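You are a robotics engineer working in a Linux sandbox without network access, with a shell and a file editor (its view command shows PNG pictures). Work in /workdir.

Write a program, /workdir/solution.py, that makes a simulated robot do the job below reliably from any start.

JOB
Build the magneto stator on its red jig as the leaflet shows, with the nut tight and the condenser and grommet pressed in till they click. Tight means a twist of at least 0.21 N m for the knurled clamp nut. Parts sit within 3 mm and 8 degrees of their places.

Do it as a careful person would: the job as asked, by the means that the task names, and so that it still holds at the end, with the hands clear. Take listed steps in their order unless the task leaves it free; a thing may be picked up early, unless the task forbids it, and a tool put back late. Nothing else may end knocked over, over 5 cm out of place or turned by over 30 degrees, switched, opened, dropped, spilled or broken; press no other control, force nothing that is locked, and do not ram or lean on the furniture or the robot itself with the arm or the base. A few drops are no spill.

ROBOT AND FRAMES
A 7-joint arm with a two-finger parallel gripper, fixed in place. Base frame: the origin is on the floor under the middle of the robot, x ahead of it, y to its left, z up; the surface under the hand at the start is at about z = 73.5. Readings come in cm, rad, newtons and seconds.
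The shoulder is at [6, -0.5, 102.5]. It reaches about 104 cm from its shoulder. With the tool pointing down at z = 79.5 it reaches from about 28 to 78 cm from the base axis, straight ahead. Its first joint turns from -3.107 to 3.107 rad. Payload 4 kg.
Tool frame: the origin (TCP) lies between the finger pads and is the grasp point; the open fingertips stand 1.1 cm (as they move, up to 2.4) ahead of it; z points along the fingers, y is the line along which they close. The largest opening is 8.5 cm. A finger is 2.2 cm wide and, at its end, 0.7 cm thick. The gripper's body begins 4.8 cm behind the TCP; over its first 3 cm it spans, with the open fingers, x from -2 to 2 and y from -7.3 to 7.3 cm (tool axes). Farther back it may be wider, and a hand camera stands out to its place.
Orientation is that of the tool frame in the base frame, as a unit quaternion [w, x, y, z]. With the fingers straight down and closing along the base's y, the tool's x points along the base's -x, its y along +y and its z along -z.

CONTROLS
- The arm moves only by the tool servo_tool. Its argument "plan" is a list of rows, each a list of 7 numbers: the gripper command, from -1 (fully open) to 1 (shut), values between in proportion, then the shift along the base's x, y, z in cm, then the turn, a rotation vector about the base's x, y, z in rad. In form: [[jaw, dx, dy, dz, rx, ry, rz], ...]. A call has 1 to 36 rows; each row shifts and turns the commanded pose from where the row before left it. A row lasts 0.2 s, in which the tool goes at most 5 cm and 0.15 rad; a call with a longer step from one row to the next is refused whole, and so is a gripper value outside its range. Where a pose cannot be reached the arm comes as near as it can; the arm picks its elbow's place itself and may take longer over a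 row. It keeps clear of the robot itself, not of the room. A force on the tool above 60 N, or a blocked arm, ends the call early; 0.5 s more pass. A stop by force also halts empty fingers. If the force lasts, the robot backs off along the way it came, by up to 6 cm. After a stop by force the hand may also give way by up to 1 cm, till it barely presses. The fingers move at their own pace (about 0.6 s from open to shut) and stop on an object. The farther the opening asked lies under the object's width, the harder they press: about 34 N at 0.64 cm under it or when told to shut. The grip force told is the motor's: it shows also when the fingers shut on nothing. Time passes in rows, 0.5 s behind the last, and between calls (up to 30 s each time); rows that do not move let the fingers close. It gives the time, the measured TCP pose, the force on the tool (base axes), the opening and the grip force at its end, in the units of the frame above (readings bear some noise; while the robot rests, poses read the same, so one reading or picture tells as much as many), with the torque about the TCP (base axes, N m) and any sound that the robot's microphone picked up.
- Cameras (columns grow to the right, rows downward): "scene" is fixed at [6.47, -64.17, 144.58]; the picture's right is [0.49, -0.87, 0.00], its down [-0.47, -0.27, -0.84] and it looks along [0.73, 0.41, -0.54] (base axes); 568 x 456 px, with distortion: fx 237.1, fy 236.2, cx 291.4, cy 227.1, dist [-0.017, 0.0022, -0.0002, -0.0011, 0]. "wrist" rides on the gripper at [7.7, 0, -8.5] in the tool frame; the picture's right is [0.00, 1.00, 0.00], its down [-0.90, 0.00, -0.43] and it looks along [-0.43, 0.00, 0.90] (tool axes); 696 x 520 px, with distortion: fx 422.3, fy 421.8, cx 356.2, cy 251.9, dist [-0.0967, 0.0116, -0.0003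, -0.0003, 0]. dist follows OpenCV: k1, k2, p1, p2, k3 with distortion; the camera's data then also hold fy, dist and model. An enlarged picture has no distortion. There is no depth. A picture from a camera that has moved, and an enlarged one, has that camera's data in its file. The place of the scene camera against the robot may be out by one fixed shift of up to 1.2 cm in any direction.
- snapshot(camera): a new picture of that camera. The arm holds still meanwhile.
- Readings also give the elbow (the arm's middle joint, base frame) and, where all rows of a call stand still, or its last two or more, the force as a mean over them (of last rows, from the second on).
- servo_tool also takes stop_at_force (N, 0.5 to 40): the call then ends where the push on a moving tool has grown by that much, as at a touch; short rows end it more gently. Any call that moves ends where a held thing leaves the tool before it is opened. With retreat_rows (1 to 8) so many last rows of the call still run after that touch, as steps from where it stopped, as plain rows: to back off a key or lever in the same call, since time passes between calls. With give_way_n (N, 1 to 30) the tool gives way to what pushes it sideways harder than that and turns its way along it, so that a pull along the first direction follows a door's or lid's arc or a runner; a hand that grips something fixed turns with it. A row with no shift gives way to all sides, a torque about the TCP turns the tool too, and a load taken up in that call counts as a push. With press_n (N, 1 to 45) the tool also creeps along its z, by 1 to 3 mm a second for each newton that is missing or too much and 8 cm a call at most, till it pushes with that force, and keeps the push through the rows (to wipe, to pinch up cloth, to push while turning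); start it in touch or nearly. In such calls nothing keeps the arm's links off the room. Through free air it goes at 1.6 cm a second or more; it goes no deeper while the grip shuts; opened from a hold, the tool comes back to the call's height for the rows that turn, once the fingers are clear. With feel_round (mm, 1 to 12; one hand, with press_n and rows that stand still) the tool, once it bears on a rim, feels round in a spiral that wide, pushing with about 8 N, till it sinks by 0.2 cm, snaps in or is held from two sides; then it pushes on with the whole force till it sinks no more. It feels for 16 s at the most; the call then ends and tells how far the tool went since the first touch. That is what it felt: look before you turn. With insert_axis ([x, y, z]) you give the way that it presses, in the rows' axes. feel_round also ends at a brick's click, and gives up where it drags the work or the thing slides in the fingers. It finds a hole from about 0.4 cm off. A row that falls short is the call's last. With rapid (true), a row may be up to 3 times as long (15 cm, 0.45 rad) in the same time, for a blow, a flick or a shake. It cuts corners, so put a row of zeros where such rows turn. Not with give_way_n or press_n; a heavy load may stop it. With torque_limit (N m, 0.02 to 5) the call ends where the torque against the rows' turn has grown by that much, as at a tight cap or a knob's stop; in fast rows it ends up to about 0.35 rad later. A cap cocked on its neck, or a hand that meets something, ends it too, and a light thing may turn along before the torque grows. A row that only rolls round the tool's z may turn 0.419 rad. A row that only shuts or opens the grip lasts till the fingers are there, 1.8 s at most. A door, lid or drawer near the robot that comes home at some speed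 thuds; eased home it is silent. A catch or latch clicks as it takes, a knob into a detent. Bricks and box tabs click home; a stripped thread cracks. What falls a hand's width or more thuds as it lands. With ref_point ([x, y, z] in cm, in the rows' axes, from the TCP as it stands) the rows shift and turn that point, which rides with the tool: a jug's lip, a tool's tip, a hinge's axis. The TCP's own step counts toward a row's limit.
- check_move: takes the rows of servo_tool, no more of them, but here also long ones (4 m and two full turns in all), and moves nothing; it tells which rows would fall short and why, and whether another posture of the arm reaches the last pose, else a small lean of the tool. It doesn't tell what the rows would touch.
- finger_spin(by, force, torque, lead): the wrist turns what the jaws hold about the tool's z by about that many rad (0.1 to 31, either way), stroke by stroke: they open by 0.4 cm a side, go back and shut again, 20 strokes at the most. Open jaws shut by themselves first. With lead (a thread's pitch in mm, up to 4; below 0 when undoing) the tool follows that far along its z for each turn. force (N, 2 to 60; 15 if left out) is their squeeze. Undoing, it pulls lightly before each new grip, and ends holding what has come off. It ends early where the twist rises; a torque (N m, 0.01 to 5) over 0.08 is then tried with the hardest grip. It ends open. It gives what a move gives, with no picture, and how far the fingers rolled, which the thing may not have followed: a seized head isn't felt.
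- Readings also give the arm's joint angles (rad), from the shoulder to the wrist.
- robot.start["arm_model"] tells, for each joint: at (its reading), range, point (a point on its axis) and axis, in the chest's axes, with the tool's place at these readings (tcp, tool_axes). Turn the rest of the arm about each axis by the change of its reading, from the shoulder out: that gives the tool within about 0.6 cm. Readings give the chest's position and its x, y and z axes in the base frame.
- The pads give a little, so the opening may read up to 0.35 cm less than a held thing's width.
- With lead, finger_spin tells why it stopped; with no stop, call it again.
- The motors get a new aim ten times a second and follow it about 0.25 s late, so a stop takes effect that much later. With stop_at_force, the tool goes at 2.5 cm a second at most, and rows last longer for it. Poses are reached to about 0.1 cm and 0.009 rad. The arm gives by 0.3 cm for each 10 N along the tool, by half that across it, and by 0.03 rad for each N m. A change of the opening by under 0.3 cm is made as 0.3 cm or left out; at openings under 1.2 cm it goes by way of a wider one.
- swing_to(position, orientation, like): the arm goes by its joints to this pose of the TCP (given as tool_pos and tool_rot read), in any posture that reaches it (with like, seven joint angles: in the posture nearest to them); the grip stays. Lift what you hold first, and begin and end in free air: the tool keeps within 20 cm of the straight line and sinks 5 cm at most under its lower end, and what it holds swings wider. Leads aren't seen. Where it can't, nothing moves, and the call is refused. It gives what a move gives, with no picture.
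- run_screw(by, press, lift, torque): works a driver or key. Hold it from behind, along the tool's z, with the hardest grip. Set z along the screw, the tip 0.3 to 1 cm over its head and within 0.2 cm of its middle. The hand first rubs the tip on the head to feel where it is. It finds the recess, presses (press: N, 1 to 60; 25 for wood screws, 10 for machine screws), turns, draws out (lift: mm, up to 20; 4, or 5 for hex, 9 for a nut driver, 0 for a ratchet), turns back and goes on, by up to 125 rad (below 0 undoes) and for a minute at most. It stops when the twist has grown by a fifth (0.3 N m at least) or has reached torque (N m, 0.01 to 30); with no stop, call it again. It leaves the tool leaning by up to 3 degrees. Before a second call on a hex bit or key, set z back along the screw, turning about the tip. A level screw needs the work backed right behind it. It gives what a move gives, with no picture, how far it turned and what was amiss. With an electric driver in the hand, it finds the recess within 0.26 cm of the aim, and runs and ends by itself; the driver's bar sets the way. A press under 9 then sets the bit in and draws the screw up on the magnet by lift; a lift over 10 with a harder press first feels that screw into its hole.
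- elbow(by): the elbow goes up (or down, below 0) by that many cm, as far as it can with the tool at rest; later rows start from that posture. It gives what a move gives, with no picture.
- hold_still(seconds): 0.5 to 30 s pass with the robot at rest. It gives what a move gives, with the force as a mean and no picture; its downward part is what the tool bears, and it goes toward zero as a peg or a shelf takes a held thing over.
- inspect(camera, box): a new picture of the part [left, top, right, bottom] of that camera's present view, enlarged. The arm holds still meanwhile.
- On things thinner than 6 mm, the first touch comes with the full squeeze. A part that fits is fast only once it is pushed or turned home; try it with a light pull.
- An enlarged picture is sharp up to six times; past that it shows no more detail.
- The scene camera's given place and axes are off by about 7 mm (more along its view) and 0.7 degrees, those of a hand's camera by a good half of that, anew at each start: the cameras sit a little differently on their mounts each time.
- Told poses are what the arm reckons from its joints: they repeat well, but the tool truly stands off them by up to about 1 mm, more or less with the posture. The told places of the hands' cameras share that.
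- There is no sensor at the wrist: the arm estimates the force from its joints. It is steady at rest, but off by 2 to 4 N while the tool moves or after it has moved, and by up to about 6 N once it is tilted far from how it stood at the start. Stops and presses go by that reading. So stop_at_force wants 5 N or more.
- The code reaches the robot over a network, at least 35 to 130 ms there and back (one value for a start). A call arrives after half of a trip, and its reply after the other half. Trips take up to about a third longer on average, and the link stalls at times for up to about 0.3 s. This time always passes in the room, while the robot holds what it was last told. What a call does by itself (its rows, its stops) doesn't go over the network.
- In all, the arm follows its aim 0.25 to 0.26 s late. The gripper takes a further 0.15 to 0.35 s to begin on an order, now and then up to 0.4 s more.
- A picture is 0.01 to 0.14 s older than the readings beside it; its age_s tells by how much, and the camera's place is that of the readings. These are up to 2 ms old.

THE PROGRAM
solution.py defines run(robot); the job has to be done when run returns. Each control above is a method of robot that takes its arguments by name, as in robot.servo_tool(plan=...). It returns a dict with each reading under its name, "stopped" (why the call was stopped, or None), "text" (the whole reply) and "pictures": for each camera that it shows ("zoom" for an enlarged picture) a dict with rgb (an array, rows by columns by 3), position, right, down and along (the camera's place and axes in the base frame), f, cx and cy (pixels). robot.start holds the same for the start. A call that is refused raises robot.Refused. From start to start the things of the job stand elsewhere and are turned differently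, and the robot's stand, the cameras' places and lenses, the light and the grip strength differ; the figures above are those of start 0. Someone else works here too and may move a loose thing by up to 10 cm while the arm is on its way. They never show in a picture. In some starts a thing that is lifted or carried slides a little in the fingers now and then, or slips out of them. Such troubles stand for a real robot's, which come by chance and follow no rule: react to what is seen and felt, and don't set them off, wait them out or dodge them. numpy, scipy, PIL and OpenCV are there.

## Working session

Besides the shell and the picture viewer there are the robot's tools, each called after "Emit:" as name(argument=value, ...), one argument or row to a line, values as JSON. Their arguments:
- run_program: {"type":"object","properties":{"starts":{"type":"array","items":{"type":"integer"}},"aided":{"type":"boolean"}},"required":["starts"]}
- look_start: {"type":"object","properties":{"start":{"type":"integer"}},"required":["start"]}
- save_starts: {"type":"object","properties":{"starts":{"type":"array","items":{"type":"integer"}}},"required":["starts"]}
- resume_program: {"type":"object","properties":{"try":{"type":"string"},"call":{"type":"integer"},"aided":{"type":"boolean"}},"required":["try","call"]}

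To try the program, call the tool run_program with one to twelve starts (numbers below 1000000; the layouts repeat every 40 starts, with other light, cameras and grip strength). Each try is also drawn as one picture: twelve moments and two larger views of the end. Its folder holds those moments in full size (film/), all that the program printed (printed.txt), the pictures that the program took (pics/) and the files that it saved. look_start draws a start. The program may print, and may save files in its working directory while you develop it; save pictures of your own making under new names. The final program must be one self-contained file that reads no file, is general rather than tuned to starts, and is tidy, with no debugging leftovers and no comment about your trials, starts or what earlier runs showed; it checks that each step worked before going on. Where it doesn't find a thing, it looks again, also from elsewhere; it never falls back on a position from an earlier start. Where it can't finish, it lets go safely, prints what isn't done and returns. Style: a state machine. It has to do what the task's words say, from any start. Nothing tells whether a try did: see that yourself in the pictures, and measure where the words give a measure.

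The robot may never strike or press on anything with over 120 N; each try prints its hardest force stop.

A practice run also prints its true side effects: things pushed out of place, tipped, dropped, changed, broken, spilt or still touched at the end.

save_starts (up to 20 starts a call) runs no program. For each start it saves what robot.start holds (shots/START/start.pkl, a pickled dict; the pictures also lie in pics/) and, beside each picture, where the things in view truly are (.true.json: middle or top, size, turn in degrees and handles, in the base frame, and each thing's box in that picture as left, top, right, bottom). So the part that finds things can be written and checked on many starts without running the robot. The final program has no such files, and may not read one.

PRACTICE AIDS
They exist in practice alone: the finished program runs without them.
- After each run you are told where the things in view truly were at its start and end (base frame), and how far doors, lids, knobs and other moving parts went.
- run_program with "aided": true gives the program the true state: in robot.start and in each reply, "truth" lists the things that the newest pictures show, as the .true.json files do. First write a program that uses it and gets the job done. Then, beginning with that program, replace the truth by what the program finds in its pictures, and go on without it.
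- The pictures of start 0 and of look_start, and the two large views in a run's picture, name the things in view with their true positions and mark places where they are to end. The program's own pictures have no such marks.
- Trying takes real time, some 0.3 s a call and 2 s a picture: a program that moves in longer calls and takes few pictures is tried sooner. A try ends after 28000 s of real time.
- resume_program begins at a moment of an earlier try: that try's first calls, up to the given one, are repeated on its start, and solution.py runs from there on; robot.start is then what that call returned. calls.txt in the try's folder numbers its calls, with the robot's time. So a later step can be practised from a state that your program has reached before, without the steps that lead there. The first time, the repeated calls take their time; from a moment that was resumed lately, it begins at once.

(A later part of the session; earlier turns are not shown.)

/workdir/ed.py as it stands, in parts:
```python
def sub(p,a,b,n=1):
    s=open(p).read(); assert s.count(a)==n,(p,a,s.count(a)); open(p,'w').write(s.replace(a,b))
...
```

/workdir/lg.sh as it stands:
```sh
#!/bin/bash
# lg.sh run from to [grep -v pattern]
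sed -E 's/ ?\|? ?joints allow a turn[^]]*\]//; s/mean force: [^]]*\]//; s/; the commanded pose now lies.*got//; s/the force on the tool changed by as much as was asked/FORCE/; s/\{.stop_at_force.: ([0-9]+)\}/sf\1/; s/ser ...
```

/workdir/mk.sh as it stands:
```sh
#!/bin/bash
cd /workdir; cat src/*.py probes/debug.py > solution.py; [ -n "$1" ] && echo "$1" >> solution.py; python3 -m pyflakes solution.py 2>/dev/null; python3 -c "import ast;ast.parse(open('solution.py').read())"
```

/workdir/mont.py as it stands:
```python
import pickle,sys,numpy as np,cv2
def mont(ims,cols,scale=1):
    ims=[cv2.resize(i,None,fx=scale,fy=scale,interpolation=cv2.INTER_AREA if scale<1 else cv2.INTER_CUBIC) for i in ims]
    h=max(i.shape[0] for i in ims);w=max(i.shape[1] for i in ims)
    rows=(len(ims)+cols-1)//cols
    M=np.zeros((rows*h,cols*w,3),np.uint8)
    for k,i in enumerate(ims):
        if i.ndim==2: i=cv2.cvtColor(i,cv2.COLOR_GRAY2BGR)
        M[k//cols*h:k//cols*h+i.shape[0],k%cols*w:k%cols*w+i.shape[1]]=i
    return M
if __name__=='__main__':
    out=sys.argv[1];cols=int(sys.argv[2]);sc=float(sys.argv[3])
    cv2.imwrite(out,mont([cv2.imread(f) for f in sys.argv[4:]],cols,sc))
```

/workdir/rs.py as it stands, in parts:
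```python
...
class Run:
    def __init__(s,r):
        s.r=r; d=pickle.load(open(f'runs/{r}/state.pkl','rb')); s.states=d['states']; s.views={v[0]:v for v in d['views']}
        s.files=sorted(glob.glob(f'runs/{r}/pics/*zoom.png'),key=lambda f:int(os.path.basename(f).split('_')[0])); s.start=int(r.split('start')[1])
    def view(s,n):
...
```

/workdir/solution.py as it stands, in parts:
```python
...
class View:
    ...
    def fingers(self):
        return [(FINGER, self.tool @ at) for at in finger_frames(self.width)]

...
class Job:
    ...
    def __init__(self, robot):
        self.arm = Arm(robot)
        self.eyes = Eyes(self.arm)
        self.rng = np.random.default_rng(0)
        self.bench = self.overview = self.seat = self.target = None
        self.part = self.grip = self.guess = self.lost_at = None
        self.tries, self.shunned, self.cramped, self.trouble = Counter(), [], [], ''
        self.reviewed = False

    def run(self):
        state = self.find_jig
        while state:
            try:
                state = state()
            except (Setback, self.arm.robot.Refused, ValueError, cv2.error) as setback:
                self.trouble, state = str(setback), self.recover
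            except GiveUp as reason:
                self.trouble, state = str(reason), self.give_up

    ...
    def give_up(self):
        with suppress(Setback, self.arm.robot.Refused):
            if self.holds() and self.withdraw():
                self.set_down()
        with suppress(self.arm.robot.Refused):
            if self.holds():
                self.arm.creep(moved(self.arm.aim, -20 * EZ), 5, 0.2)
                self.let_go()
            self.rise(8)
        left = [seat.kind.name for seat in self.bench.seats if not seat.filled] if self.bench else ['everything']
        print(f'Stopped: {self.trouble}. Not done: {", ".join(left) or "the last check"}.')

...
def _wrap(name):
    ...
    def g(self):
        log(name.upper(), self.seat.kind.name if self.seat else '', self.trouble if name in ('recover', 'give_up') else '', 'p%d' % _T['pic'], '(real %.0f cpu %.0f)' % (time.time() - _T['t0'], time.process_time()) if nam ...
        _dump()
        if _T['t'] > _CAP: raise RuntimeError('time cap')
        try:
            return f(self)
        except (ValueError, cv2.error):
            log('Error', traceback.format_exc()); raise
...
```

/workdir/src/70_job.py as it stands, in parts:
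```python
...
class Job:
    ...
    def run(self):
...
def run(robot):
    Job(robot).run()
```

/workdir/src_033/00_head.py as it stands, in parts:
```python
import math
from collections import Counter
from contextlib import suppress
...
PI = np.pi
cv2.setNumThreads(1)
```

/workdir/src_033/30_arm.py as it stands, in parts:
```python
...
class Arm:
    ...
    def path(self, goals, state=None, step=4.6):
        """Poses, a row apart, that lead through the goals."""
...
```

View /workdir/runs/033_start84/film.png

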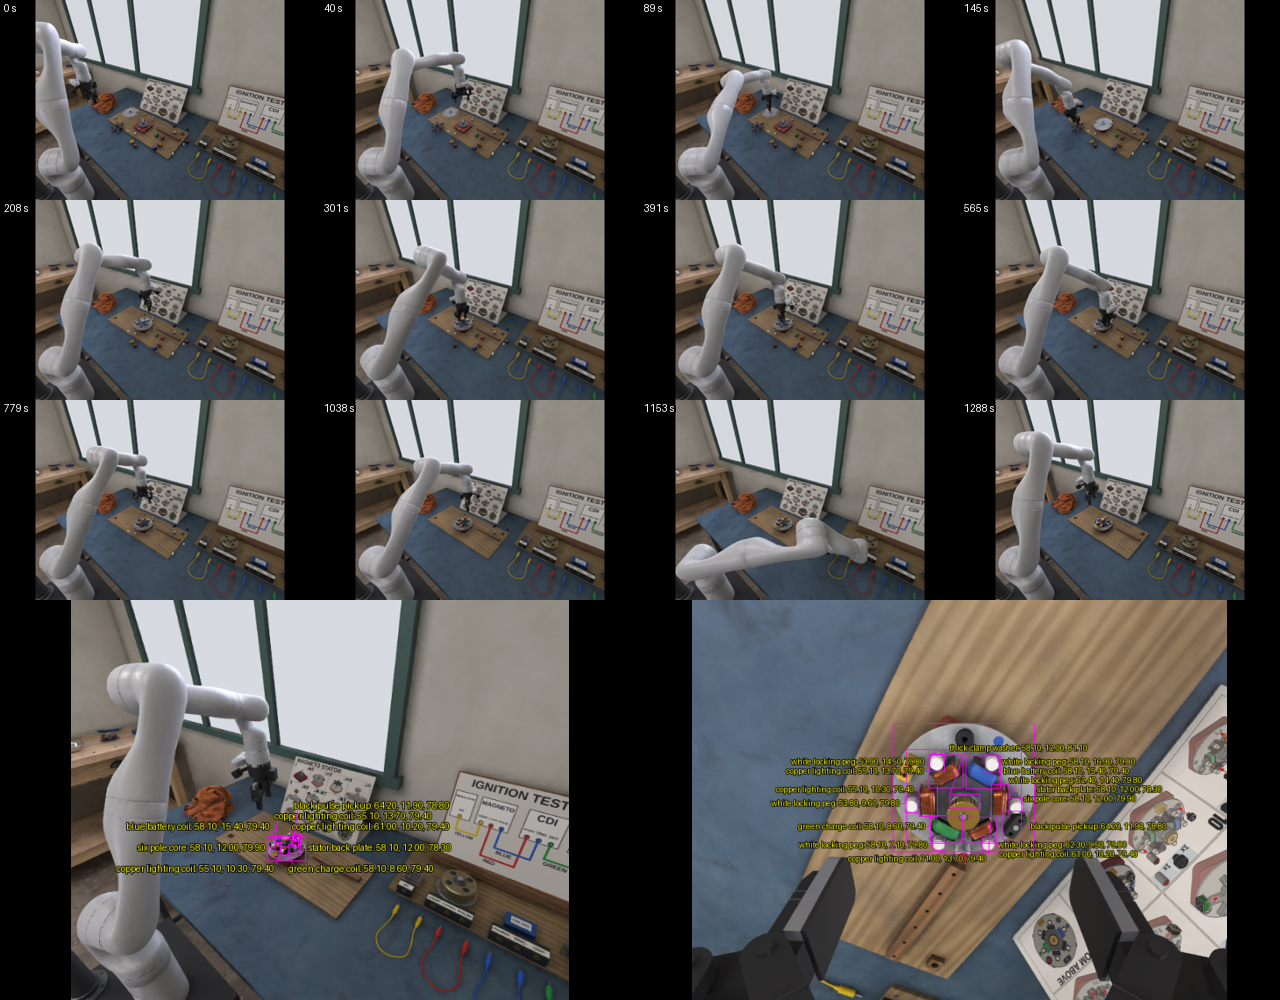

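```bash
cd /workdir && cat > endv.py <<'EOF'
"""endv.py run... -> v/a.png : the last review view of each run"""
import sys,glob,os,cv2
from mont import mont
ims=[]
for r in sys.argv[1:]:
    fs=sorted(glob.glob(f'runs/{r}/pics/*zoom.png'),key=lambda f:int(os.path.basename(f).split('_')[0]))
    im=cv2.resize(cv2.imread(fs[-1]),(696,520))[30:490,108:588].copy(); cv2.putText(im,r[9:],(4,450),0,1,(255,255,255),2); ims.append(im)
cv2.imwrite('v/a.png',mont(ims,4,0.8))
EOF
python3 endv.py 033_start{84,69,80,81,82,83,85,87,89,90}; for s in 82 83 85; do ./lg.sh 033_start$s | grep -B6 -A3 torque_limit | cut -c1-260 | tail -12; echo; done
```

```text
 421.3 #158 21 [-0.07 0.01 6.43] F [-0. 2. 0.] w 4.49 e132 q7 1.0
 429.9 #159 finger 0 {'by': 2.5, 'force': 20, 'torque': 0.35, 'lead': 1.25} [-0.08 0.02 6.38] F [-1. 0. 0.] w 4.49 e133 q7 -1.1 | fingers rolled: 2.496 | strokes: 2
 434.7 #160 21 [-0.02 0.05 6.41] F [-0. 1. 0.] w 4.49 e132 q7 1.0
 448.6 #161 finger 0 {'by': 2.5, 'force': 20, 'torque': 0.35, 'lead': 1.25} [-0.04 0.02 6.46] F [ 0. 1. -0.] w 4.49 e132 q7 0.7 | fingers rolled: 0.663 | strokes: 2 | stopped: the twist at the wrist rose to the torque asked for
 450.0 #162 4 [-0.08 -0.03 6.43] F [-2. 1. 0.] w 4.49 e132 q7 1.0
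 451.2 #163 1 [-0.04 -0.03 6.43] F [-1. 1. 1.] w 2.99 e132 q7 1.0 
 456.9 #164 18 {'torque_limit': 0.3} [-0.05 -0.01 6.42] F [-1. 2. -0.] w 2.96 e132 q7 0.8 | stopped in row 16: the torque grew by the amount asked; the commanded pose is now the measured one
 458.1 #165 1 [-0.04 -0.01 6.42] F [-0. 1. -0.] w 4.35 e132 q7 0.8 
 459.3 #166 3 [-0.07 -0.06 11.44] F [-0. 1. -1.] w 4.35 e134 q7 0.8
 459.3 CHECK nut p46 

 420.2 #157 21 [ 0.03 -0.02 6.6 ] F [ 0. -1. -0.] w 4.44 e134 q7 1.0
 429.1 #158 finger 0 {'by': 2.5, 'force': 20, 'torque': 0.35, 'lead': 1.25} [0.01 0. 6.53] F [-0. -0. 1.] w 4.48 e134 q7 -1.0 | fingers rolled: 2.496 | strokes: 2
 433.9 #159 21 [ 0.07 -0.03 6.61] F [ 0. -0. 0.] w 4.48 e134 q7 1.0
 447.8 #160 finger 0 {'by': 2.5, 'force': 20, 'torque': 0.35, 'lead': 1.25} [0.03 0.03 6.59] F [ 2. -1. 0.] w 4.48 e134 q7 0.9 | fingers rolled: 0.541 | strokes: 2 | stopped: the twist at the wrist rose to the torque asked for
 449.0 #161 3 [-0.08 0.05 6.53] F [ 2. -1. 0.] w 4.48 e134 q7 1.0
 450.7 #162 1 [0.02 0.05 6.55] F [ 5. -3. 1.] w 3.0 e134 q7 1.0 
 455.1 #163 18 {'torque_limit': 0.3} [0.02 0.03 6.56] F [ 2. -1. -0.] w 2.93 e134 q7 0.9 | stopped in row 13: the torque grew by the amount asked; the commanded pose is now the measured one
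 456.3 #164 1 [0.02 0.03 6.56] F [ 2. -1. -0.] w 4.48 e134 q7 0.9 
 457.4 #165 3 [ 0.02 0.07 11.63] F [ 0. -2. -0.] w 4.48 e136 q7 0.9
 457.4 CHECK nut p46 

 427.4 #158 21 [-0.07 -0.11 6.58] F [ 2. 1. -1.] w 4.43 e134 q7 1.0
 436.0 #159 finger 0 {'by': 2.5, 'force': 20, 'torque': 0.35, 'lead': 1.25} [-0.02 0. 6.52] F [ 2. 1. -0.] w 4.43 e134 q7 -1.0 | fingers rolled: 2.496 | strokes: 2
 440.8 #160 21 [0.03 0. 6.49] F [0. 1. 0.] w 4.43 e134 q7 1.0
 452.9 #161 finger 0 {'by': 2.5, 'force': 20, 'torque': 0.35, 'lead': 1.25} [0.05 0.03 6.49] F [ 1. 1. -1.] w 4.43 e134 q7 0.7 | fingers rolled: 0.192 | strokes: 2 | stopped: the twist at the wrist rose to the torque asked for
 454.2 #162 4 [ 0.01 -0.05 6.57] F [ 2. 1. -0.] w 4.43 e134 q7 1.0
 455.9 #163 1 [-0.01 -0.01 6.57] F [-0. 2. -0.] w 2.94 e134 q7 1.0 
 459.2 #164 18 {'torque_limit': 0.3} [-0. 0. 6.56] F [0. 1. 1.] w 2.94 e134 q7 0.9 | stopped in row 9: the torque grew by the amount asked; the commanded pose is now the measured one
 460.4 #165 1 [-0. 0. 6.56] F [ 1. 1. -0.] w 4.37 e134 q7 0.9 
 461.5 #166 3 [-0.04 0.02 11.56] F [1. 1. 0.] w 4.4 e136 q7 0.9
 461.5 CHECK nut p46 
```

View /workdir/v/a.png

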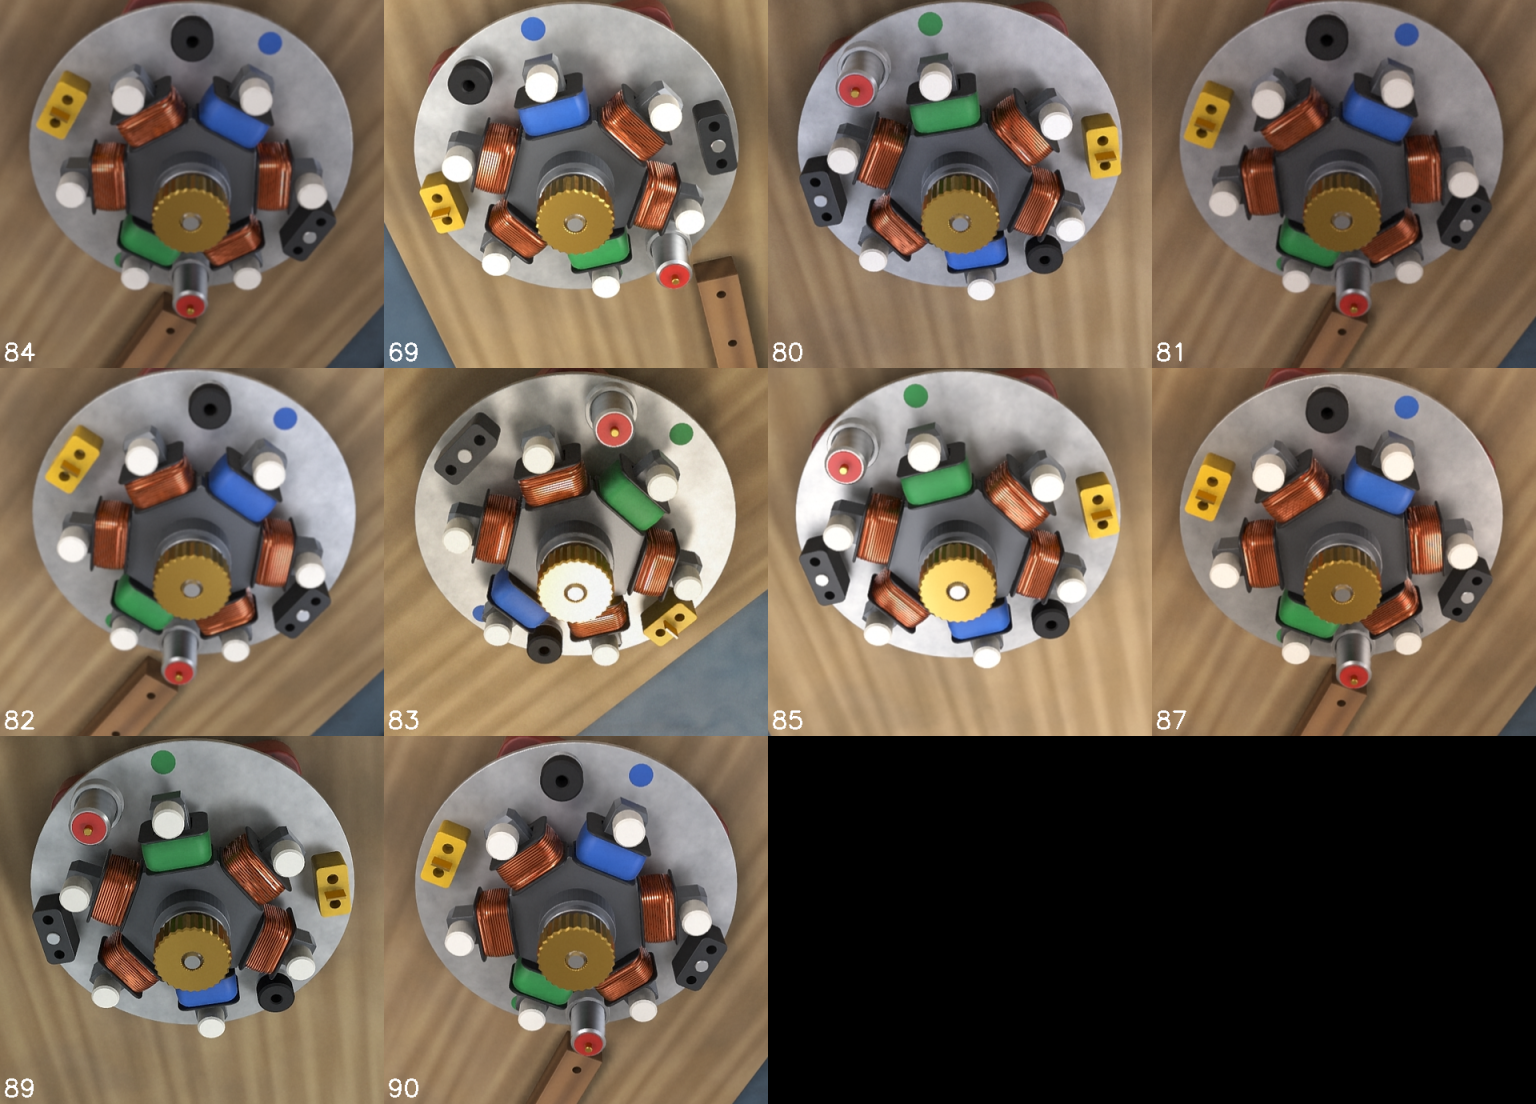

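```bash
cd /workdir && for r in 69 80 83; do ./lg.sh 033_start$r | grep -B9 "RECOVER" | grep -v "fit[0-9]" | cut -c1-170; echo; done
```

```text
 121.1 plan w3.20 tilt0 camhi u0.00 d0.30 play0.55
 137.6 #70 6 [-10.08 17.92 3.69] F [ 1. 1. -0.] w 4.28 e134 q7 -0.7
 139.3 #72 1 [-10.23 17.97 2.68] F [ 0. 1. -1.] w 4.28 e133 q7 -0.7
 141.7 #73 9 sf7 [-10.25 17.98 0.42] F [ 1. 1. -0.] w 4.28 e132 q7 -0.8
 143.3 #74 1 [-10.25 18. 0.43] F [0. 1. 1.] w 3.16 e132 q7 -0.8 
 144.7 #75 4 [-10.22 17.95 3.5 ] F [ 1. 1. -3.] w 3.16 e134 q7 -0.7
 144.7 CARRY core p30 
 147.0 #76 9 [-0.71 1.4 10.23] F [ 1. 1. -1.] w 0.0 e133 q7 -0.4 | stopped in row 9: the held thing left the tool; the commanded pose is now the measured one
 147.0 RECOVER core the part has left the fingers p30 
--
1331.3 plan w1.60 tilt0 camlo u-0.30 d0.80 play0.55
1335.2 #693 6 [ -4.01 -21.74 3.35] F [-1. 1. 0.] w 2.72 e132 q7 1.6
1336.1 #695 1 [ -4.04 -21.79 2.41] F [0. 1. 0.] w 2.72 e131 q7 1.6
1338.5 #696 9 sf7 [ -4.02 -21.8 0.18] F [-0. 1. -0.] w 2.72 e130 q7 1.6
1339.8 #697 1 [ -4.02 -21.82 0.29] F [-0. 2. -1.] w 1.6 e130 q7 1.6 
1341.2 #698 4 [ -4.03 -21.76 3.26] F [-1. 2. -1.] w 1.6 e131 q7 1.6
1341.2 CARRY condenser p205 
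1342.7 #699 24 [ -3.57 -20.75 7.83] F [ 0. 2. -2.] w 0.0 e134 q7 1.5 | stopped in row 4: the held thing left the tool; the commanded pose is now the measured one
1342.7 RECOVER condenser the part has left the fingers p205 

 682.5 #297 6 [15.37 2.26 2.91] F [0. 0. 2.] w 2.64 e117 q7 -2.8
 683.4 #299 1 [15.34 2.34 1.98] F [ 0. -1. 2.] w 2.64 e117 q7 -2.8
 685.7 #300 9 sf7 [15.4 2.35 -0.32] F [-0. 0. 1.] w 2.64 e116 q7 -2.8
 686.9 #301 1 [15.4 2.35 -0.32] F [-0. 0. 1.] w 1.52 e116 q7 -2.8 
 688.2 #302 4 [15.34 2.38 2.74] F [ 0. 0. -1.] w 1.52 e117 q7 -2.8
 688.2 CARRY copper coil p80 
 688.2 SET_DOWN copper coil p80 
 691.8 #303 19 [-5.24 17.33 4.76] F [ 1. -0. -1.] w 0.0 e132 q7 -1.9 | stopped in row 11: the held thing left the tool; the commanded pose is now the measured one
 691.8 RECOVER copper coil the part has left the fingers p80 
--
1300.2 plan w1.60 tilt0 camhi u-0.30 d0.80 play0.55
1304.4 #677 6 [-19.69 -28.07 2.32] F [1. 0. 1.] w 2.72 e135 q7 0.8
1305.3 #679 1 [-19.79 -27.97 1.38] F [0. 1. 1.] w 2.72 e135 q7 0.8
1307.6 #680 9 sf7 [-19.75 -28.01 -0.88] F [-0. 2. 1.] w 2.72 e134 q7 0.8
1308.8 #681 1 [-19.76 -28.01 -0.89] F [-0. 1. 1.] w 1.56 e134 q7 0.8 
1310.1 #682 4 [-19.75 -28. 2.13] F [-1. 0. -1.] w 1.56 e136 q7 0.8
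1310.1 CARRY condenser p189 
1311.5 #683 14 [-18.78 -27.1 7.81] F [-1. 0. 0.] w 0.0 e138 q7 0.7 | stopped in row 4: the held thing left the tool; the commanded pose is now the measured one
1311.5 RECOVER condenser the part has left the fingers p189 

1019.2 plan w1.20 tilt0 camhi u-0.60 d0.60 play0.55
1026.4 #488 6 [ -7.55 -23.76 3.66] F [ 1. -1. 0.] w 2.28 e133 q7 -0.2
1027.3 #490 1 [ -7.56 -23.7 2.65] F [ 1. -1. 1.] w 2.28 e133 q7 -0.2
1029.7 #491 9 sf7 [ -7.56 -23.66 0.43] F [ 2. -1. 1.] w 2.28 e132 q7 -0.2
1030.9 #492 1 [ -7.55 -23.66 0.45] F [ 2. -1. 1.] w 1.16 e132 q7 -0.2 
1032.3 #493 4 [ -7.58 -23.67 3.49] F [ 1. 0. -0.] w 1.16 e133 q7 -0.2
1032.3 CARRY peg p138 
1035.4 #494 21 [ -5.94 -11.52 9.43] F [ 0. -0. 0.] w 0.0 e137 q7 -1.4 | stopped in row 13: the held thing left the tool; the commanded pose is now the measured one
1035.4 RECOVER peg the part has left the fingers p138 
--
1054.7 #502 29 [ -4.88 -10.11 2.44] F [3. 1. 2.] w 2.28 e106 q7 2.2
1055.6 #504 1 [ -4.89 -10.01 1.52] F [2. 1. 2.] w 2.28 e105 q7 2.2
1058.0 #505 9 sf7 [-4.87 -9.98 -0.77] F [3. 2. 2.] w 2.28 e104 q7 2.2
1059.2 #506 1 [-4.89 -9.97 -0.71] F [3. 2. 3.] w 1.16 e104 q7 2.2 
1060.6 #507 4 [-4.86 -9.98 2.33] F [3. 1. 1.] w 1.16 e106 q7 2.2
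1060.6 CARRY peg p142 
1060.6 SET_DOWN peg p142 
1067.7 #508 19 [ -3.74 -20.77 2.04] F [ 0. -2. -0.] w 0.0 e129 q7 0.8 | stopped in row 19: the held thing left the tool; the commanded pose is now the measured one
1067.7 RECOVER peg the part has left the fingers p142 
```

```bash
cd /workdir && cat > e1.py <<'EOF'
from ed import *
H='/workdir/src/00_head.py'
sub(H,'import math\n','''"""Builds the magneto stator on its red jig, in the leaflet's order.

The hand's camera is calibrated on the jig and the fingers. Parts are found by their colours and
edges, matched against solid models. Each one is gripped, set down and gripped anew if it lies the
wrong way, lined up with its seat by sight, put in by feel and looked at before the next is fetched.
The state machine is the class Job at the end of the file.
"""
import math
''')
sub(H,'cv2.setNumThreads(1)\n','cv2.setNumThreads(1)\n\n\n')
sub(J,"""        self.reviewed = False

    def run""","""        self.reviewed = False
        self.mishaps = Setback, robot.Refused, ValueError, IndexError, cv2.error

    def run""")
sub(J,"except (Setback, self.arm.robot.Refused, ValueError, cv2.error) as setback:","except self.mishaps as setback:")
sub(J,"with suppress(Setback, self.arm.robot.Refused):","with suppress(*self.mishaps):")
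sub(J,"with suppress(self.arm.robot.Refused):","with suppress(*self.mishaps):")
sub(D,"except (ValueError, cv2.error):","except (ValueError, IndexError, cv2.error):")
EOF
python3 e1.py; ./mk.sh; head -24 solution.py; (while true; do free -m | awk 'NR==2{print $3}'; sleep 300; done > /tmp/mem.txt 2>&1 &)
```

```text
"""Builds the magneto stator on its red jig, in the leaflet's order.

The hand's camera is calibrated on the jig and the fingers. Parts are found by their colours and
edges, matched against solid models. Each one is gripped, set down and gripped anew if it lies the
wrong way, lined up with its seat by sight, put in by feel and looked at before the next is fetched.
The state machine is the class Job at the end of the file.
"""
import math
from collections import Counter
from contextlib import suppress
from functools import cached_property, lru_cache
from itertools import product

import cv2
import numpy as np
from scipy.ndimage import gaussian_filter
from scipy.spatial.transform import Rotation

PI = np.pi
cv2.setNumThreads(1)


# ---------------------------------------------------------------- frames (4 x 4, cm and rad)
```

Emit:
run_program(
  starts=[91,92,93,94,95,96,97,98,99,60],
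)

```text
start 91: the program ran to its end; ended at 1167 s after 610 calls; force stops 0; side effects: none; picture: runs/034_start91/film.png
truly, at the start (base frame, cm): stator back plate middle [65.0, 30.5, 75.1], turned -90.0 degrees; six pole core middle [41.7, 21.0, 75.0], turned 107.0 degrees; thick clamp washer middle [51.5, 34.5, 75.5], turned -90.0 degrees; green charge coil middle [43.4, 9.6, 74.6], turned 23.0 degrees; white locking peg middle [43.4, -8.5, 74.6], turned 135.0 degrees; copper lighting coil middle [47.4, -5.5, 75.6], turned -5.0 degrees; white locking peg middle [65.1, -2.6, 75.6], turned -118.0 degrees; copper lighting coil middle [53.9, -18.0, 75.6], turned -147.0 degrees; white locking peg middle [60.8, 15.7, 75.6], turned 71.0 degrees; blue battery coil middle [48.1, -20.8, 75.6], turned -157.0 degrees; white locking peg middle [72.4, -11.6, 75.6], turned -134.0 degrees; copper lighting coil middle [73.2, -3.2, 75.6], turned -77.0 degrees; white locking peg middle [47.4, -27.0, 74.6], turned -42.0 degrees; copper lighting coil middle [67.7, -26.8, 74.6], turned -62.0 degrees; white locking peg middle [55.8, -23.1, 75.6], turned -70.0 degrees; black pulse pickup middle [69.6, 2.5, 75.3], turned 30.0 degrees
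truly, at the end (base frame, cm): stator back plate middle [58.0, 7.0, 78.3], turned -90.0 degrees; six pole core middle [58.0, 7.0, 79.9], turned 91.0 degrees; thick clamp washer middle [58.0, 7.0, 81.1], turned -113.0 degrees; green charge coil middle [58.0, 3.6, 79.4], turned 91.0 degrees; white locking peg middle [53.8, 4.5, 79.8], turned -29.0 degrees; copper lighting coil middle [55.0, 8.7, 79.4], turned -29.0 degrees; white locking peg middle [62.2, 9.5, 79.8], turned -94.0 degrees; copper lighting coil middle [55.0, 5.2, 79.4], turned -149.0 degrees; white locking peg middle [57.9, 11.8, 79.8], turned 92.0 degrees; blue battery coil middle [57.9, 10.4, 79.4], turned -89.0 degrees; white locking peg middle [53.7, 9.4, 79.8], turned -116.0 degrees; copper lighting coil middle [60.9, 8.8, 79.4], turned -150.0 degrees; white locking peg middle [62.3, 4.6, 79.8], turned -43.0 degrees; copper lighting coil middle [60.9, 5.2, 79.4], turned -29.0 degrees; white locking peg middle [58.0, 2.1, 79.8], turned -91.0 degrees; black pulse pickup middle [64.2, 7.0, 78.8], turned 91.0 degrees
The stator is built.
filled 20 sim 1167 real 2385 cpu 138

start 92: the program ran to its end; ended at 1355 s after 680 calls; force stops 0; side effects: none; picture: runs/034_start92/film.png
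truly, at the start (base frame, cm): stator back plate middle [68.0, 34.9, 75.1], turned 180.0 degrees; six pole core middle [42.7, 29.0, 75.1], turned 20.0 degrees; thick clamp washer middle [51.5, 39.5, 75.5], turned -90.0 degrees; green charge coil middle [67.0, -4.0, 75.6], turned -157.0 degrees; white locking peg middle [67.2, 17.4, 75.6], turned 153.0 degrees; copper lighting coil middle [66.0, 1.6, 75.6], turned -25.0 degrees; white locking peg middle [47.3, -2.2, 75.6], turned -141.0 degrees; copper lighting coil middle [57.2, -22.2, 74.6], turned 15.0 degrees; white locking peg middle [58.4, 2.3, 75.6], turned -64.0 degrees; blue battery coil middle [50.5, -7.1, 75.6], turned -91.0 degrees; white locking peg middle [70.7, -5.2, 75.6], turned -172.0 degrees; copper lighting coil middle [67.9, 12.8, 75.6], turned 38.0 degrees; white locking peg middle [47.9, -10.6, 75.6], turned 91.0 degrees; copper lighting coil middle [64.2, -19.5, 75.6], turned 142.0 degrees; white locking peg middle [72.8, -16.1, 75.6], turned -54.0 degrees; black pulse pickup middle [74.7, 2.8, 74.1], turned -104.0 degrees
truly, at the end (base frame, cm): stator back plate middle [58.0, 12.0, 78.3], turned -90.0 degrees; six pole core middle [58.1, 12.0, 79.9], turned -30.0 degrees; thick clamp washer middle [58.0, 12.0, 81.1], turned -124.0 degrees; green charge coil middle [58.1, 8.6, 79.4], turned -90.0 degrees; white locking peg middle [58.1, 16.9, 79.8], turned -119.0 degrees; copper lighting coil middle [55.1, 13.7, 79.4], turned 150.0 degrees; white locking peg middle [53.8, 14.5, 79.8], turned 60.0 degrees; copper lighting coil middle [61.0, 10.2, 79.4], turned -30.0 degrees; white locking peg middle [62.3, 14.4, 79.8], turned 14.0 degrees; blue battery coil middle [58.1, 15.4, 79.4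], turned -90.0 degrees; white locking peg middle [53.8, 9.5, 79.8], turned 5.0 degrees; copper lighting coil middle [61.0, 13.7, 79.4], turned 30.0 degrees; white locking peg middle [58.0, 7.1, 79.8], turned 56.0 degrees; copper lighting coil middle [55.1, 10.3, 79.4], turned 30.0 degrees; white locking peg middle [62.3, 9.5, 79.8], turned 86.0 degrees; black pulse pickup middle [64.1, 12.0, 78.8], turned 90.0 degrees
The stator is built.
filled 20 sim 1355 real 2722 cpu 167

start 93: the program ran to its end; ended at 1580 s after 751 calls; force stops 0; side effects: none; picture: runs/034_start93/film.png
truly, at the start (base frame, cm): stator back plate middle [65.0, 35.5, 75.1], turned -90.0 degrees; six pole core middle [43.2, 27.7, 75.1], turned -119.0 degrees; thick clamp washer middle [51.5, 39.5, 75.5], turned -90.0 degrees; green charge coil middle [60.3, 22.8, 75.6], turned 2.0 degrees; white locking peg middle [60.6, -1.2, 75.6], turned -52.0 degrees; copper lighting coil middle [66.9, 16.1, 75.6], turned 39.0 degrees; white locking peg middle [43.2, -0.1, 74.6], turned 76.0 degrees; copper lighting coil middle [54.3, -21.9, 74.6], turned -172.0 degrees; white locking peg middle [43.0, 18.1, 74.6], turned 7.0 degrees; blue battery coil middle [46.7, -19.7, 75.6], turned -134.0 degrees; white locking peg middle [70.8, 12.5, 75.6], turned -167.0 degrees; copper lighting coil middle [68.1, 6.8, 75.6], turned -41.0 degrees; white locking peg middle [70.8, -16.4, 75.6], turned 1.0 degrees; copper lighting coil middle [70.2, -20.9, 74.6], turned 92.0 degrees; white locking peg middle [50.9, -19.4, 75.6], turned 111.0 degrees; black pulse pickup middle [69.5, 0.5, 75.3], turned -90.0 degrees
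truly, at the end (base frame, cm): stator back plate middle [58.0, 11.7, 78.3], turned -90.0 degrees; six pole core middle [58.0, 11.7, 79.9], turned -150.0 degrees; thick clamp washer middle [58.1, 11.7, 81.1], turned -116.0 degrees; green charge coil middle [58.0, 8.3, 79.4], turned -90.0 degrees; white locking peg middle [53.8, 9.3, 79.8], turned -26.0 degrees; copper lighting coil middle [55.1, 13.5, 79.4], turned -30.0 degrees; white locking peg middle [58.0, 6.9, 79.8], turned 53.0 degrees; copper lighting coil middle [55.1, 10.0, 79.4], turned -150.0 degrees; white locking peg middle [53.8, 14.2, 79.8], turned 165.0 degrees; blue battery coil middle [58.1, 15.2, 79.4], turned -90.0 degrees; white locking peg middle [58.1, 16.6, 79.8], turned 31.0 degrees; copper lighting coil middle [61.0, 13.5, 79.4], turned 30.0 degrees; white locking peg middle [62.3, 14.2, 79.8], turned 120.0 degrees; copper lighting coil middle [61.0, 10.0, 79.4], turned 150.0 degrees; white locking peg middle [62.3, 9.3, 79.8], turned 96.0 degrees; black pulse pickup middle [64.2, 11.7, 78.8], turned -90.0 degrees
The stator is built.
filled 20 sim 1580 real 3564 cpu 143

start 94: the program ran to its end; ended at 1632 s after 816 calls; force stops 0; side effects: none; picture: runs/034_start94/film.png
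truly, at the start (base frame, cm): stator back plate middle [70.0, 25.5, 75.1], turned -90.0 degrees; six pole core middle [53.7, 16.5, 75.5], turned -92.0 degrees; thick clamp washer middle [56.5, 29.5, 75.5], turned -90.0 degrees; green charge coil middle [54.5, -13.8, 75.6], turned 128.0 degrees; copper lighting coil middle [47.5, -5.2, 74.6], turned 99.0 degrees; white locking peg middle [50.2, -2.0, 74.6], turned 65.0 degrees; copper lighting coil middle [63.7, -29.9, 75.6], turned 170.0 degrees; white locking peg middle [42.7, -9.5, 74.6], turned 136.0 degrees; blue battery coil middle [57.7, -25.0, 75.6], turned 44.0 degrees; white locking peg middle [77.3, -16.4, 75.6], turned -39.0 degrees; copper lighting coil middle [73.7, -8.3, 75.6], turned 166.0 degrees; white locking peg middle [75.3, -25.1, 75.6], turned -142.0 degrees; copper lighting coil middle [59.3, -32.2, 74.6], turned 12.0 degrees; white locking peg middle [85.6, -28.7, 74.6], turned 95.0 degrees; black pulse pickup middle [72.7, -15.9, 75.3], turned -179.0 degrees; yellow terminal block middle [79.4, -11.3, 75.0], turned 137.0 degrees
truly, at the end (base frame, cm): stator back plate middle [63.0, 2.0, 78.3], turned -90.0 degrees; six pole core middle [63.0, 2.0, 79.9], turned -91.0 degrees; thick clamp washer middle [63.0, 2.0, 81.1], turned -127.0 degrees; green charge coil middle [63.0, -1.4, 79.4], turned 89.0 degrees; white locking peg middle [63.1, 6.8, 79.8], turned 32.0 degrees; copper lighting coil middle [60.1, 3.8, 79.4], turned -31.0 degrees; white locking peg middle [58.8, 4.5, 79.8], turned 59.0 degrees; copper lighting coil middle [60.1, 0.3, 79.4], turned -151.0 degrees; white locking peg middle [67.3, 4.4, 79.8], turned 2.0 degrees; blue battery coil middle [63.1, 5.4, 79.4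], turned 89.0 degrees; white locking peg middle [58.8, -0.4, 79.8], turned -129.0 degrees; copper lighting coil middle [66.0, 3.7, 79.4], turned -151.0 degrees; white locking peg middle [63.0, -2.9, 79.8], turned 116.0 degrees; copper lighting coil middle [66.0, 0.2, 79.4], turned -31.0 degrees; white locking peg middle [67.2, -0.5, 79.8], turned 121.0 degrees; black pulse pickup middle [69.1, 1.9, 78.8], turned 90.0 degrees
The stator is built.
filled 20 sim 1632 real 3216 cpu 255

start 95: the program ran to its end; ended at 1484 s after 747 calls; force stops 0; side effects: none; picture: runs/034_start95/film.png
truly, at the start (base frame, cm): stator back plate middle [65.0, 40.5, 75.1], turned -90.0 degrees; six pole core middle [45.8, 32.8, 75.4], turned -49.0 degrees; thick clamp washer middle [51.5, 44.5, 75.5], turned -90.0 degrees; green charge coil middle [44.1, 16.6, 74.6], turned -159.0 degrees; white locking peg middle [44.6, 6.0, 74.6], turned -40.0 degrees; copper lighting coil middle [58.2, 27.0, 75.6], turned 165.0 degrees; white locking peg middle [47.5, 20.1, 75.6], turned 66.0 degrees; copper lighting coil middle [57.0, -14.9, 75.6], turned -148.0 degrees; white locking peg middle [62.0, 9.1, 75.1], turned -179.0 degrees; blue battery coil middle [63.7, -17.8, 74.3], turned -111.0 degrees; white locking peg middle [67.2, -3.1, 75.6], turned 3.0 degrees; copper lighting coil middle [73.0, -0.2, 75.6], turned 95.0 degrees; white locking peg middle [71.5, -17.3, 74.6], turned 114.0 degrees; copper lighting coil middle [72.4, -12.0, 75.6], turned -15.0 degrees; white locking peg middle [50.4, -4.6, 75.6], turned 93.0 degrees; black pulse pickup middle [72.0, 27.0, 75.3], turned -78.0 degrees
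truly, at the end (base frame, cm): stator back plate middle [58.0, 17.0, 78.3], turned -90.0 degrees; six pole core middle [58.0, 17.0, 79.9], turned -90.0 degrees; thick clamp washer middle [58.0, 17.0, 81.1], turned -112.0 degrees; green charge coil middle [58.0, 13.6, 79.4], turned -90.0 degrees; white locking peg middle [53.8, 19.5, 79.8], turned -31.0 degrees; copper lighting coil middle [61.0, 18.7, 79.4], turned -150.0 degrees; white locking peg middle [58.1, 21.9, 79.8], turned -68.0 degrees; copper lighting coil middle [55.0, 15.3, 79.4], turned -150.0 degrees; white locking peg middle [62.3, 19.5, 79.8], turned 171.0 degrees; blue battery coil middle [58.0, 20.4, 79.4], turned -90.0 degrees; white locking peg middle [53.8, 14.6, 79.8], turned -177.0 degrees; copper lighting coil middle [55.1, 18.8, 79.4], turned 150.0 degrees; white locking peg middle [62.2, 14.5, 79.8], turned -110.0 degrees; copper lighting coil middle [61.0, 15.3, 79.4], turned -30.0 degrees; white locking peg middle [58.0, 12.1, 79.8], turned 41.0 degrees; black pulse pickup middle [64.2, 17.0, 78.8], turned -90.0 degrees
The stator is built.
filled 20 sim 1484 real 3019 cpu 183

start 96: the program ran to its end; ended at 1524 s after 767 calls; force stops 0; side effects: none; picture: runs/034_start96/film.png
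truly, at the start (base frame, cm): stator back plate middle [65.1, 15.4, 75.1], turned -167.0 degrees; six pole core middle [44.4, 12.4, 75.2], turned -165.0 degrees; thick clamp washer middle [51.5, 24.5, 75.5], turned -90.0 degrees; green charge coil middle [52.7, -13.9, 75.6], turned -34.0 degrees; white locking peg middle [46.2, -9.9, 74.6], turned -34.0 degrees; copper lighting coil middle [47.9, -4.1, 75.6], turned 173.0 degrees; white locking peg middle [45.6, -15.2, 74.6], turned -45.0 degrees; copper lighting coil middle [58.7, -33.7, 75.6], turned -148.0 degrees; white locking peg middle [47.5, -0.6, 75.6], turned -24.0 degrees; blue battery coil middle [66.1, -34.8, 75.6], turned 52.0 degrees; white locking peg middle [58.0, -26.1, 75.6], turned -157.0 degrees; copper lighting coil middle [57.0, -22.5, 75.6], turned -90.0 degrees; white locking peg middle [73.0, -31.9, 75.6], turned 81.0 degrees; copper lighting coil middle [43.9, -24.4, 74.3], turned 6.0 degrees; white locking peg middle [46.4, -35.7, 74.6], turned -152.0 degrees; black pulse pickup middle [69.6, -11.0, 75.3], turned -22.0 degrees
truly, at the end (base frame, cm): stator back plate middle [58.1, -3.0, 78.3], turned -90.0 degrees; six pole core middle [58.0, -3.0, 79.9], turned 150.0 degrees; thick clamp washer middle [58.1, -3.0, 81.1], turned -116.0 degrees; green charge coil middle [58.0, -6.4, 79.4], turned -90.0 degrees; white locking peg middle [62.3, -0.5, 79.8], turned 22.0 degrees; copper lighting coil middle [55.1, -1.3, 79.4], turned 150.0 degrees; white locking peg middle [58.0, 1.9, 79.8], turned -144.0 degrees; copper lighting coil middle [55.1, -4.7, 79.4], turned -150.0 degrees; white locking peg middle [62.3, -5.5, 79.8], turned -89.0 degrees; blue battery coil middle [58.1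, 0.4, 79.4], turned 90.0 degrees; white locking peg middle [53.8, -0.5, 79.8], turned -7.0 degrees; copper lighting coil middle [61.0, -4.7, 79.4], turned -30.0 degrees; white locking peg middle [53.8, -5.4, 79.8], turned -28.0 degrees; copper lighting coil middle [61.0, -1.3, 79.4], turned 30.0 degrees; white locking peg middle [58.0, -7.9, 79.8], turned -118.0 degrees; black pulse pickup middle [64.2, -3.0, 78.8], turned 90.0 degrees
The stator is built.
filled 20 sim 1524 real 2972 cpu 204

start 97: the program ran to its end; ended at 1317 s after 673 calls; force stops 0; side effects: none; picture: runs/034_start97/film.png
truly, at the start (base frame, cm): stator back plate middle [65.0, 40.5, 75.1], turned -90.0 degrees; six pole core middle [47.6, 31.9, 75.5], turned 74.0 degrees; thick clamp washer middle [51.5, 44.5, 75.5], turned -90.0 degrees; green charge coil middle [66.8, 20.8, 75.6], turned 120.0 degrees; white locking peg middle [38.8, 11.6, 74.1], turned 98.0 degrees; copper lighting coil middle [44.8, 2.1, 74.6], turned -86.0 degrees; white locking peg middle [55.7, 3.3, 75.6], turned -16.0 degrees; copper lighting coil middle [55.5, -16.5, 74.6], turned 95.0 degrees; white locking peg middle [65.7, 8.7, 75.6], turned 0.0 degrees; blue battery coil middle [70.5, -17.4, 74.6], turned 152.0 degrees; white locking peg middle [72.6, 20.7, 75.6], turned 160.0 degrees; copper lighting coil middle [57.0, -2.5, 75.6], turned -90.0 degrees; white locking peg middle [68.8, -7.8, 75.6], turned -117.0 degrees; copper lighting coil middle [45.6, -14.9, 74.6], turned 25.0 degrees; white locking peg middle [46.1, -7.9, 74.6], turned -125.0 degrees; black pulse pickup middle [68.1, 16.6, 75.3], turned 143.0 degrees
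truly, at the end (base frame, cm): stator back plate middle [58.1, 17.0, 78.3], turned -90.0 degrees; six pole core middle [58.1, 17.0, 79.9], turned 30.0 degrees; thick clamp washer middle [58.0, 17.1, 81.1], turned -114.0 degrees; green charge coil middle [58.0, 13.6, 79.4], turned 90.0 degrees; white locking peg middle [62.3, 19.4, 79.8], turned 61.0 degrees; copper lighting coil middle [61.0, 18.7, 79.4], turned -150.0 degrees; white locking peg middle [53.8, 14.6, 79.8], turned -1.0 degrees; copper lighting coil middle [61.0, 15.2, 79.4], turned 150.0 degrees; white locking peg middle [53.8, 19.5, 79.8], turned 134.0 degrees; blue battery coil middle [58.1, 20.4, 79.4], turned 90.0 degrees; white locking peg middle [58.1, 21.9, 79.8], turned -93.0 degrees; copper lighting coil middle [55.1, 18.8, 79.4], turned -30.0 degrees; white locking peg middle [58.0, 12.1, 79.8], turned -113.0 degrees; copper lighting coil middle [55.1, 15.3, 79.4], turned 30.0 degrees; white locking peg middle [62.2, 14.5, 79.8], turned -71.0 degrees; black pulse pickup middle [64.2, 17.0, 78.8], turned 90.0 degrees
The stator is built.
filled 20 sim 1317 real 2742 cpu 155

start 98: the program ran to its end; ended at 1243 s after 642 calls; force stops 0; side effects: none; picture: runs/034_start98/film.png
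truly, at the start (base frame, cm): stator back plate middle [67.4, 34.0, 75.1], turned 177.0 degrees; six pole core middle [50.0, 26.1, 75.3], turned 176.0 degrees; thick clamp washer middle [56.5, 39.5, 75.5], turned -90.0 degrees; green charge coil middle [51.9, 8.4, 75.6], turned -121.0 degrees; white locking peg middle [46.4, -3.3, 74.6], turned 135.0 degrees; copper lighting coil middle [49.4, -1.5, 74.3], turned 137.0 degrees; white locking peg middle [55.2, 2.7, 75.6], turned 19.0 degrees; copper lighting coil middle [73.5, -22.1, 74.6], turned -55.0 degrees; white locking peg middle [54.3, 16.2, 75.6], turned 40.0 degrees; blue battery coil middle [60.5, -11.0, 75.6], turned -133.0 degrees; white locking peg middle [73.2, -8.2, 75.6], turned 76.0 degrees; copper lighting coil middle [72.8, -4.2, 75.6], turned -176.0 degrees; white locking peg middle [56.6, -18.4, 75.6], turned 115.0 degrees; copper lighting coil middle [52.3, -17.8, 75.6], turned -161.0 degrees; white locking peg middle [73.1, -14.0, 75.6], turned -88.0 degrees; black pulse pickup middle [77.6, 13.7, 75.3], turned 149.0 degrees
truly, at the end (base frame, cm): stator back plate middle [63.1, 12.0, 78.3], turned -90.0 degrees; six pole core middle [63.1, 12.0, 79.9], turned 150.0 degrees; thick clamp washer middle [63.0, 12.0, 81.1], turned -121.0 degrees; green charge coil middle [63.1, 8.6, 79.4], turned -90.0 degrees; white locking peg middle [58.8, 9.6, 79.8], turned -39.0 degrees; copper lighting coil middle [66.0, 13.7, 79.4], turned -150.0 degrees; white locking peg middle [63.0, 16.9, 79.8], turned 59.0 degrees; copper lighting coil middle [66.0, 10.2, 79.4], turned -30.0 degrees; white locking peg middle [67.3, 14.4, 79.8], turned -62.0 degrees; blue battery coil middle [63.0, 15.4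, 79.4], turned -90.0 degrees; white locking peg middle [58.8, 14.4, 79.8], turned 92.0 degrees; copper lighting coil middle [60.1, 13.7, 79.4], turned -30.0 degrees; white locking peg middle [63.1, 7.1, 79.8], turned 86.0 degrees; copper lighting coil middle [60.1, 10.3, 79.4], turned -150.0 degrees; white locking peg middle [67.3, 9.5, 79.8], turned 51.0 degrees; black pulse pickup middle [69.2, 12.0, 78.8], turned 90.0 degrees
The stator is built.
filled 20 sim 1243 real 2680 cpu 142

start 99: the program ran to its end; ended at 1214 s after 621 calls; force stops 0; side effects: none; picture: runs/034_start99/film.png
truly, at the start (base frame, cm): stator back plate middle [65.0, 20.5, 75.1], turned -90.0 degrees; six pole core middle [52.8, 11.0, 75.5], turned -90.0 degrees; thick clamp washer middle [51.5, 24.5, 75.5], turned -90.0 degrees; green charge coil middle [44.4, 1.5, 74.6], turned 171.0 degrees; white locking peg middle [45.3, -13.2, 74.6], turned 110.0 degrees; copper lighting coil middle [67.5, -4.2, 75.6], turned 65.0 degrees; white locking peg middle [42.1, -6.3, 74.6], turned -124.0 degrees; copper lighting coil middle [49.1, -29.2, 75.6], turned -111.0 degrees; white locking peg middle [44.7, -21.9, 74.6], turned 140.0 degrees; blue battery coil middle [59.0, -28.9, 75.6], turned -29.0 degrees; white locking peg middle [69.6, 5.2, 75.6], turned 115.0 degrees; copper lighting coil middle [72.5, -20.4, 75.6], turned 18.0 degrees; white locking peg middle [72.7, -27.2, 75.6], turned -109.0 degrees; copper lighting coil middle [60.9, -36.7, 74.6], turned 52.0 degrees; white locking peg middle [67.8, -37.3, 74.6], turned -57.0 degrees; black pulse pickup middle [74.2, 10.8, 74.9], turned 167.0 degrees
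truly, at the end (base frame, cm): stator back plate middle [58.0, -3.0, 78.3], turned -90.0 degrees; six pole core middle [58.0, -2.9, 79.9], turned -90.0 degrees; thick clamp washer middle [58.0, -2.9, 81.1], turned -124.0 degrees; green charge coil middle [58.0, -6.4, 79.4], turned 90.0 degrees; white locking peg middle [58.0, 2.0, 79.8], turned 177.0 degrees; copper lighting coil middle [60.9, -1.2, 79.4], turned 30.0 degrees; white locking peg middle [53.7, -0.5, 79.8], turned 62.0 degrees; copper lighting coil middle [55.0, -4.6, 79.4], turned -150.0 degrees; white locking peg middle [53.8, -5.4, 79.8], turned -173.0 degrees; blue battery coil middle [58.0, 0.5, 79.4], turned 90.0 degrees; white locking peg middle [62.2, -0.5, 79.8], turned 35.0 degrees; copper lighting coil middle [55.0, -1.2, 79.4], turned 150.0 degrees; white locking peg middle [58.0, -7.8, 79.8], turned -154.0 degrees; copper lighting coil middle [61.0, -4.7, 79.4], turned 147.0 degrees; white locking peg middle [62.2, -5.4, 79.8], turned -37.0 degrees; black pulse pickup middle [64.1, -3.0, 78.8], turned 90.0 degrees
The stator is built.
filled 20 sim 1214 real 2421 cpu 140

start 60: the program ran to its end; ended at 1279 s after 655 calls; force stops 0; side effects: none; picture: runs/034_start60/film.png
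truly, at the start (base frame, cm): stator back plate middle [70.0, 40.5, 75.1], turned -90.0 degrees; six pole core middle [57.8, 31.0, 75.5], turned -90.0 degrees; thick clamp washer middle [56.5, 44.5, 75.5], turned -90.0 degrees; green charge coil middle [62.2, 1.5, 75.6], turned 101.0 degrees; copper lighting coil middle [47.4, 8.2, 74.6], turned -144.0 degrees; white locking peg middle [55.1, 13.8, 75.6], turned -97.0 degrees; copper lighting coil middle [77.9, -9.0, 75.6], turned -17.0 degrees; white locking peg middle [57.2, 8.2, 75.6], turned 75.0 degrees; blue battery coil middle [51.7, -8.0, 75.6], turned 5.0 degrees; copper lighting coil middle [80.3, -4.1, 74.3], turned 55.0 degrees; white locking peg middle [60.3, -17.3, 74.6], turned -104.0 degrees; copper lighting coil middle [48.6, -12.2, 74.3], turned -88.0 degrees; white locking peg middle [65.4, -15.6, 74.6], turned -4.0 degrees; black pulse pickup middle [62.0, -5.6, 75.3], turned -165.0 degrees; yellow terminal block middle [75.5, 1.8, 75.4], turned 1.0 degrees; knurled clamp nut middle [70.0, 26.3, 75.2], turned -2.0 degrees
truly, at the end (base frame, cm): stator back plate middle [63.1, 17.0, 78.3], turned -90.0 degrees; six pole core middle [63.0, 17.0, 79.9], turned -90.0 degrees; thick clamp washer middle [63.0, 17.1, 81.1], turned -110.0 degrees; green charge coil middle [63.0, 13.6, 79.4], turned 90.0 degrees; white locking peg middle [67.3, 19.5, 79.8], turned 56.0 degrees; copper lighting coil middle [60.1, 15.3, 79.4], turned -150.0 degrees; white locking peg middle [63.1, 21.9, 79.8], turned 145.0 degrees; copper lighting coil middle [66.0, 15.3, 79.4], turned -30.0 degrees; white locking peg middle [58.8, 19.5, 79.8], turned 51.0 degrees; blue battery coil middle [63.1, 20.5, 79.4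], turned 90.0 degrees; white locking peg middle [58.8, 14.5, 79.8], turned -57.0 degrees; copper lighting coil middle [60.1, 18.7, 79.4], turned -30.0 degrees; white locking peg middle [67.3, 14.6, 79.8], turned -137.0 degrees; copper lighting coil middle [66.0, 18.7, 79.4], turned 30.0 degrees; white locking peg middle [63.0, 12.1, 79.8], turned 24.0 degrees; black pulse pickup middle [69.2, 17.0, 78.8], turned -91.0 degrees
The stator is built.
filled 20 sim 1279 real 2643 cpu 154
```

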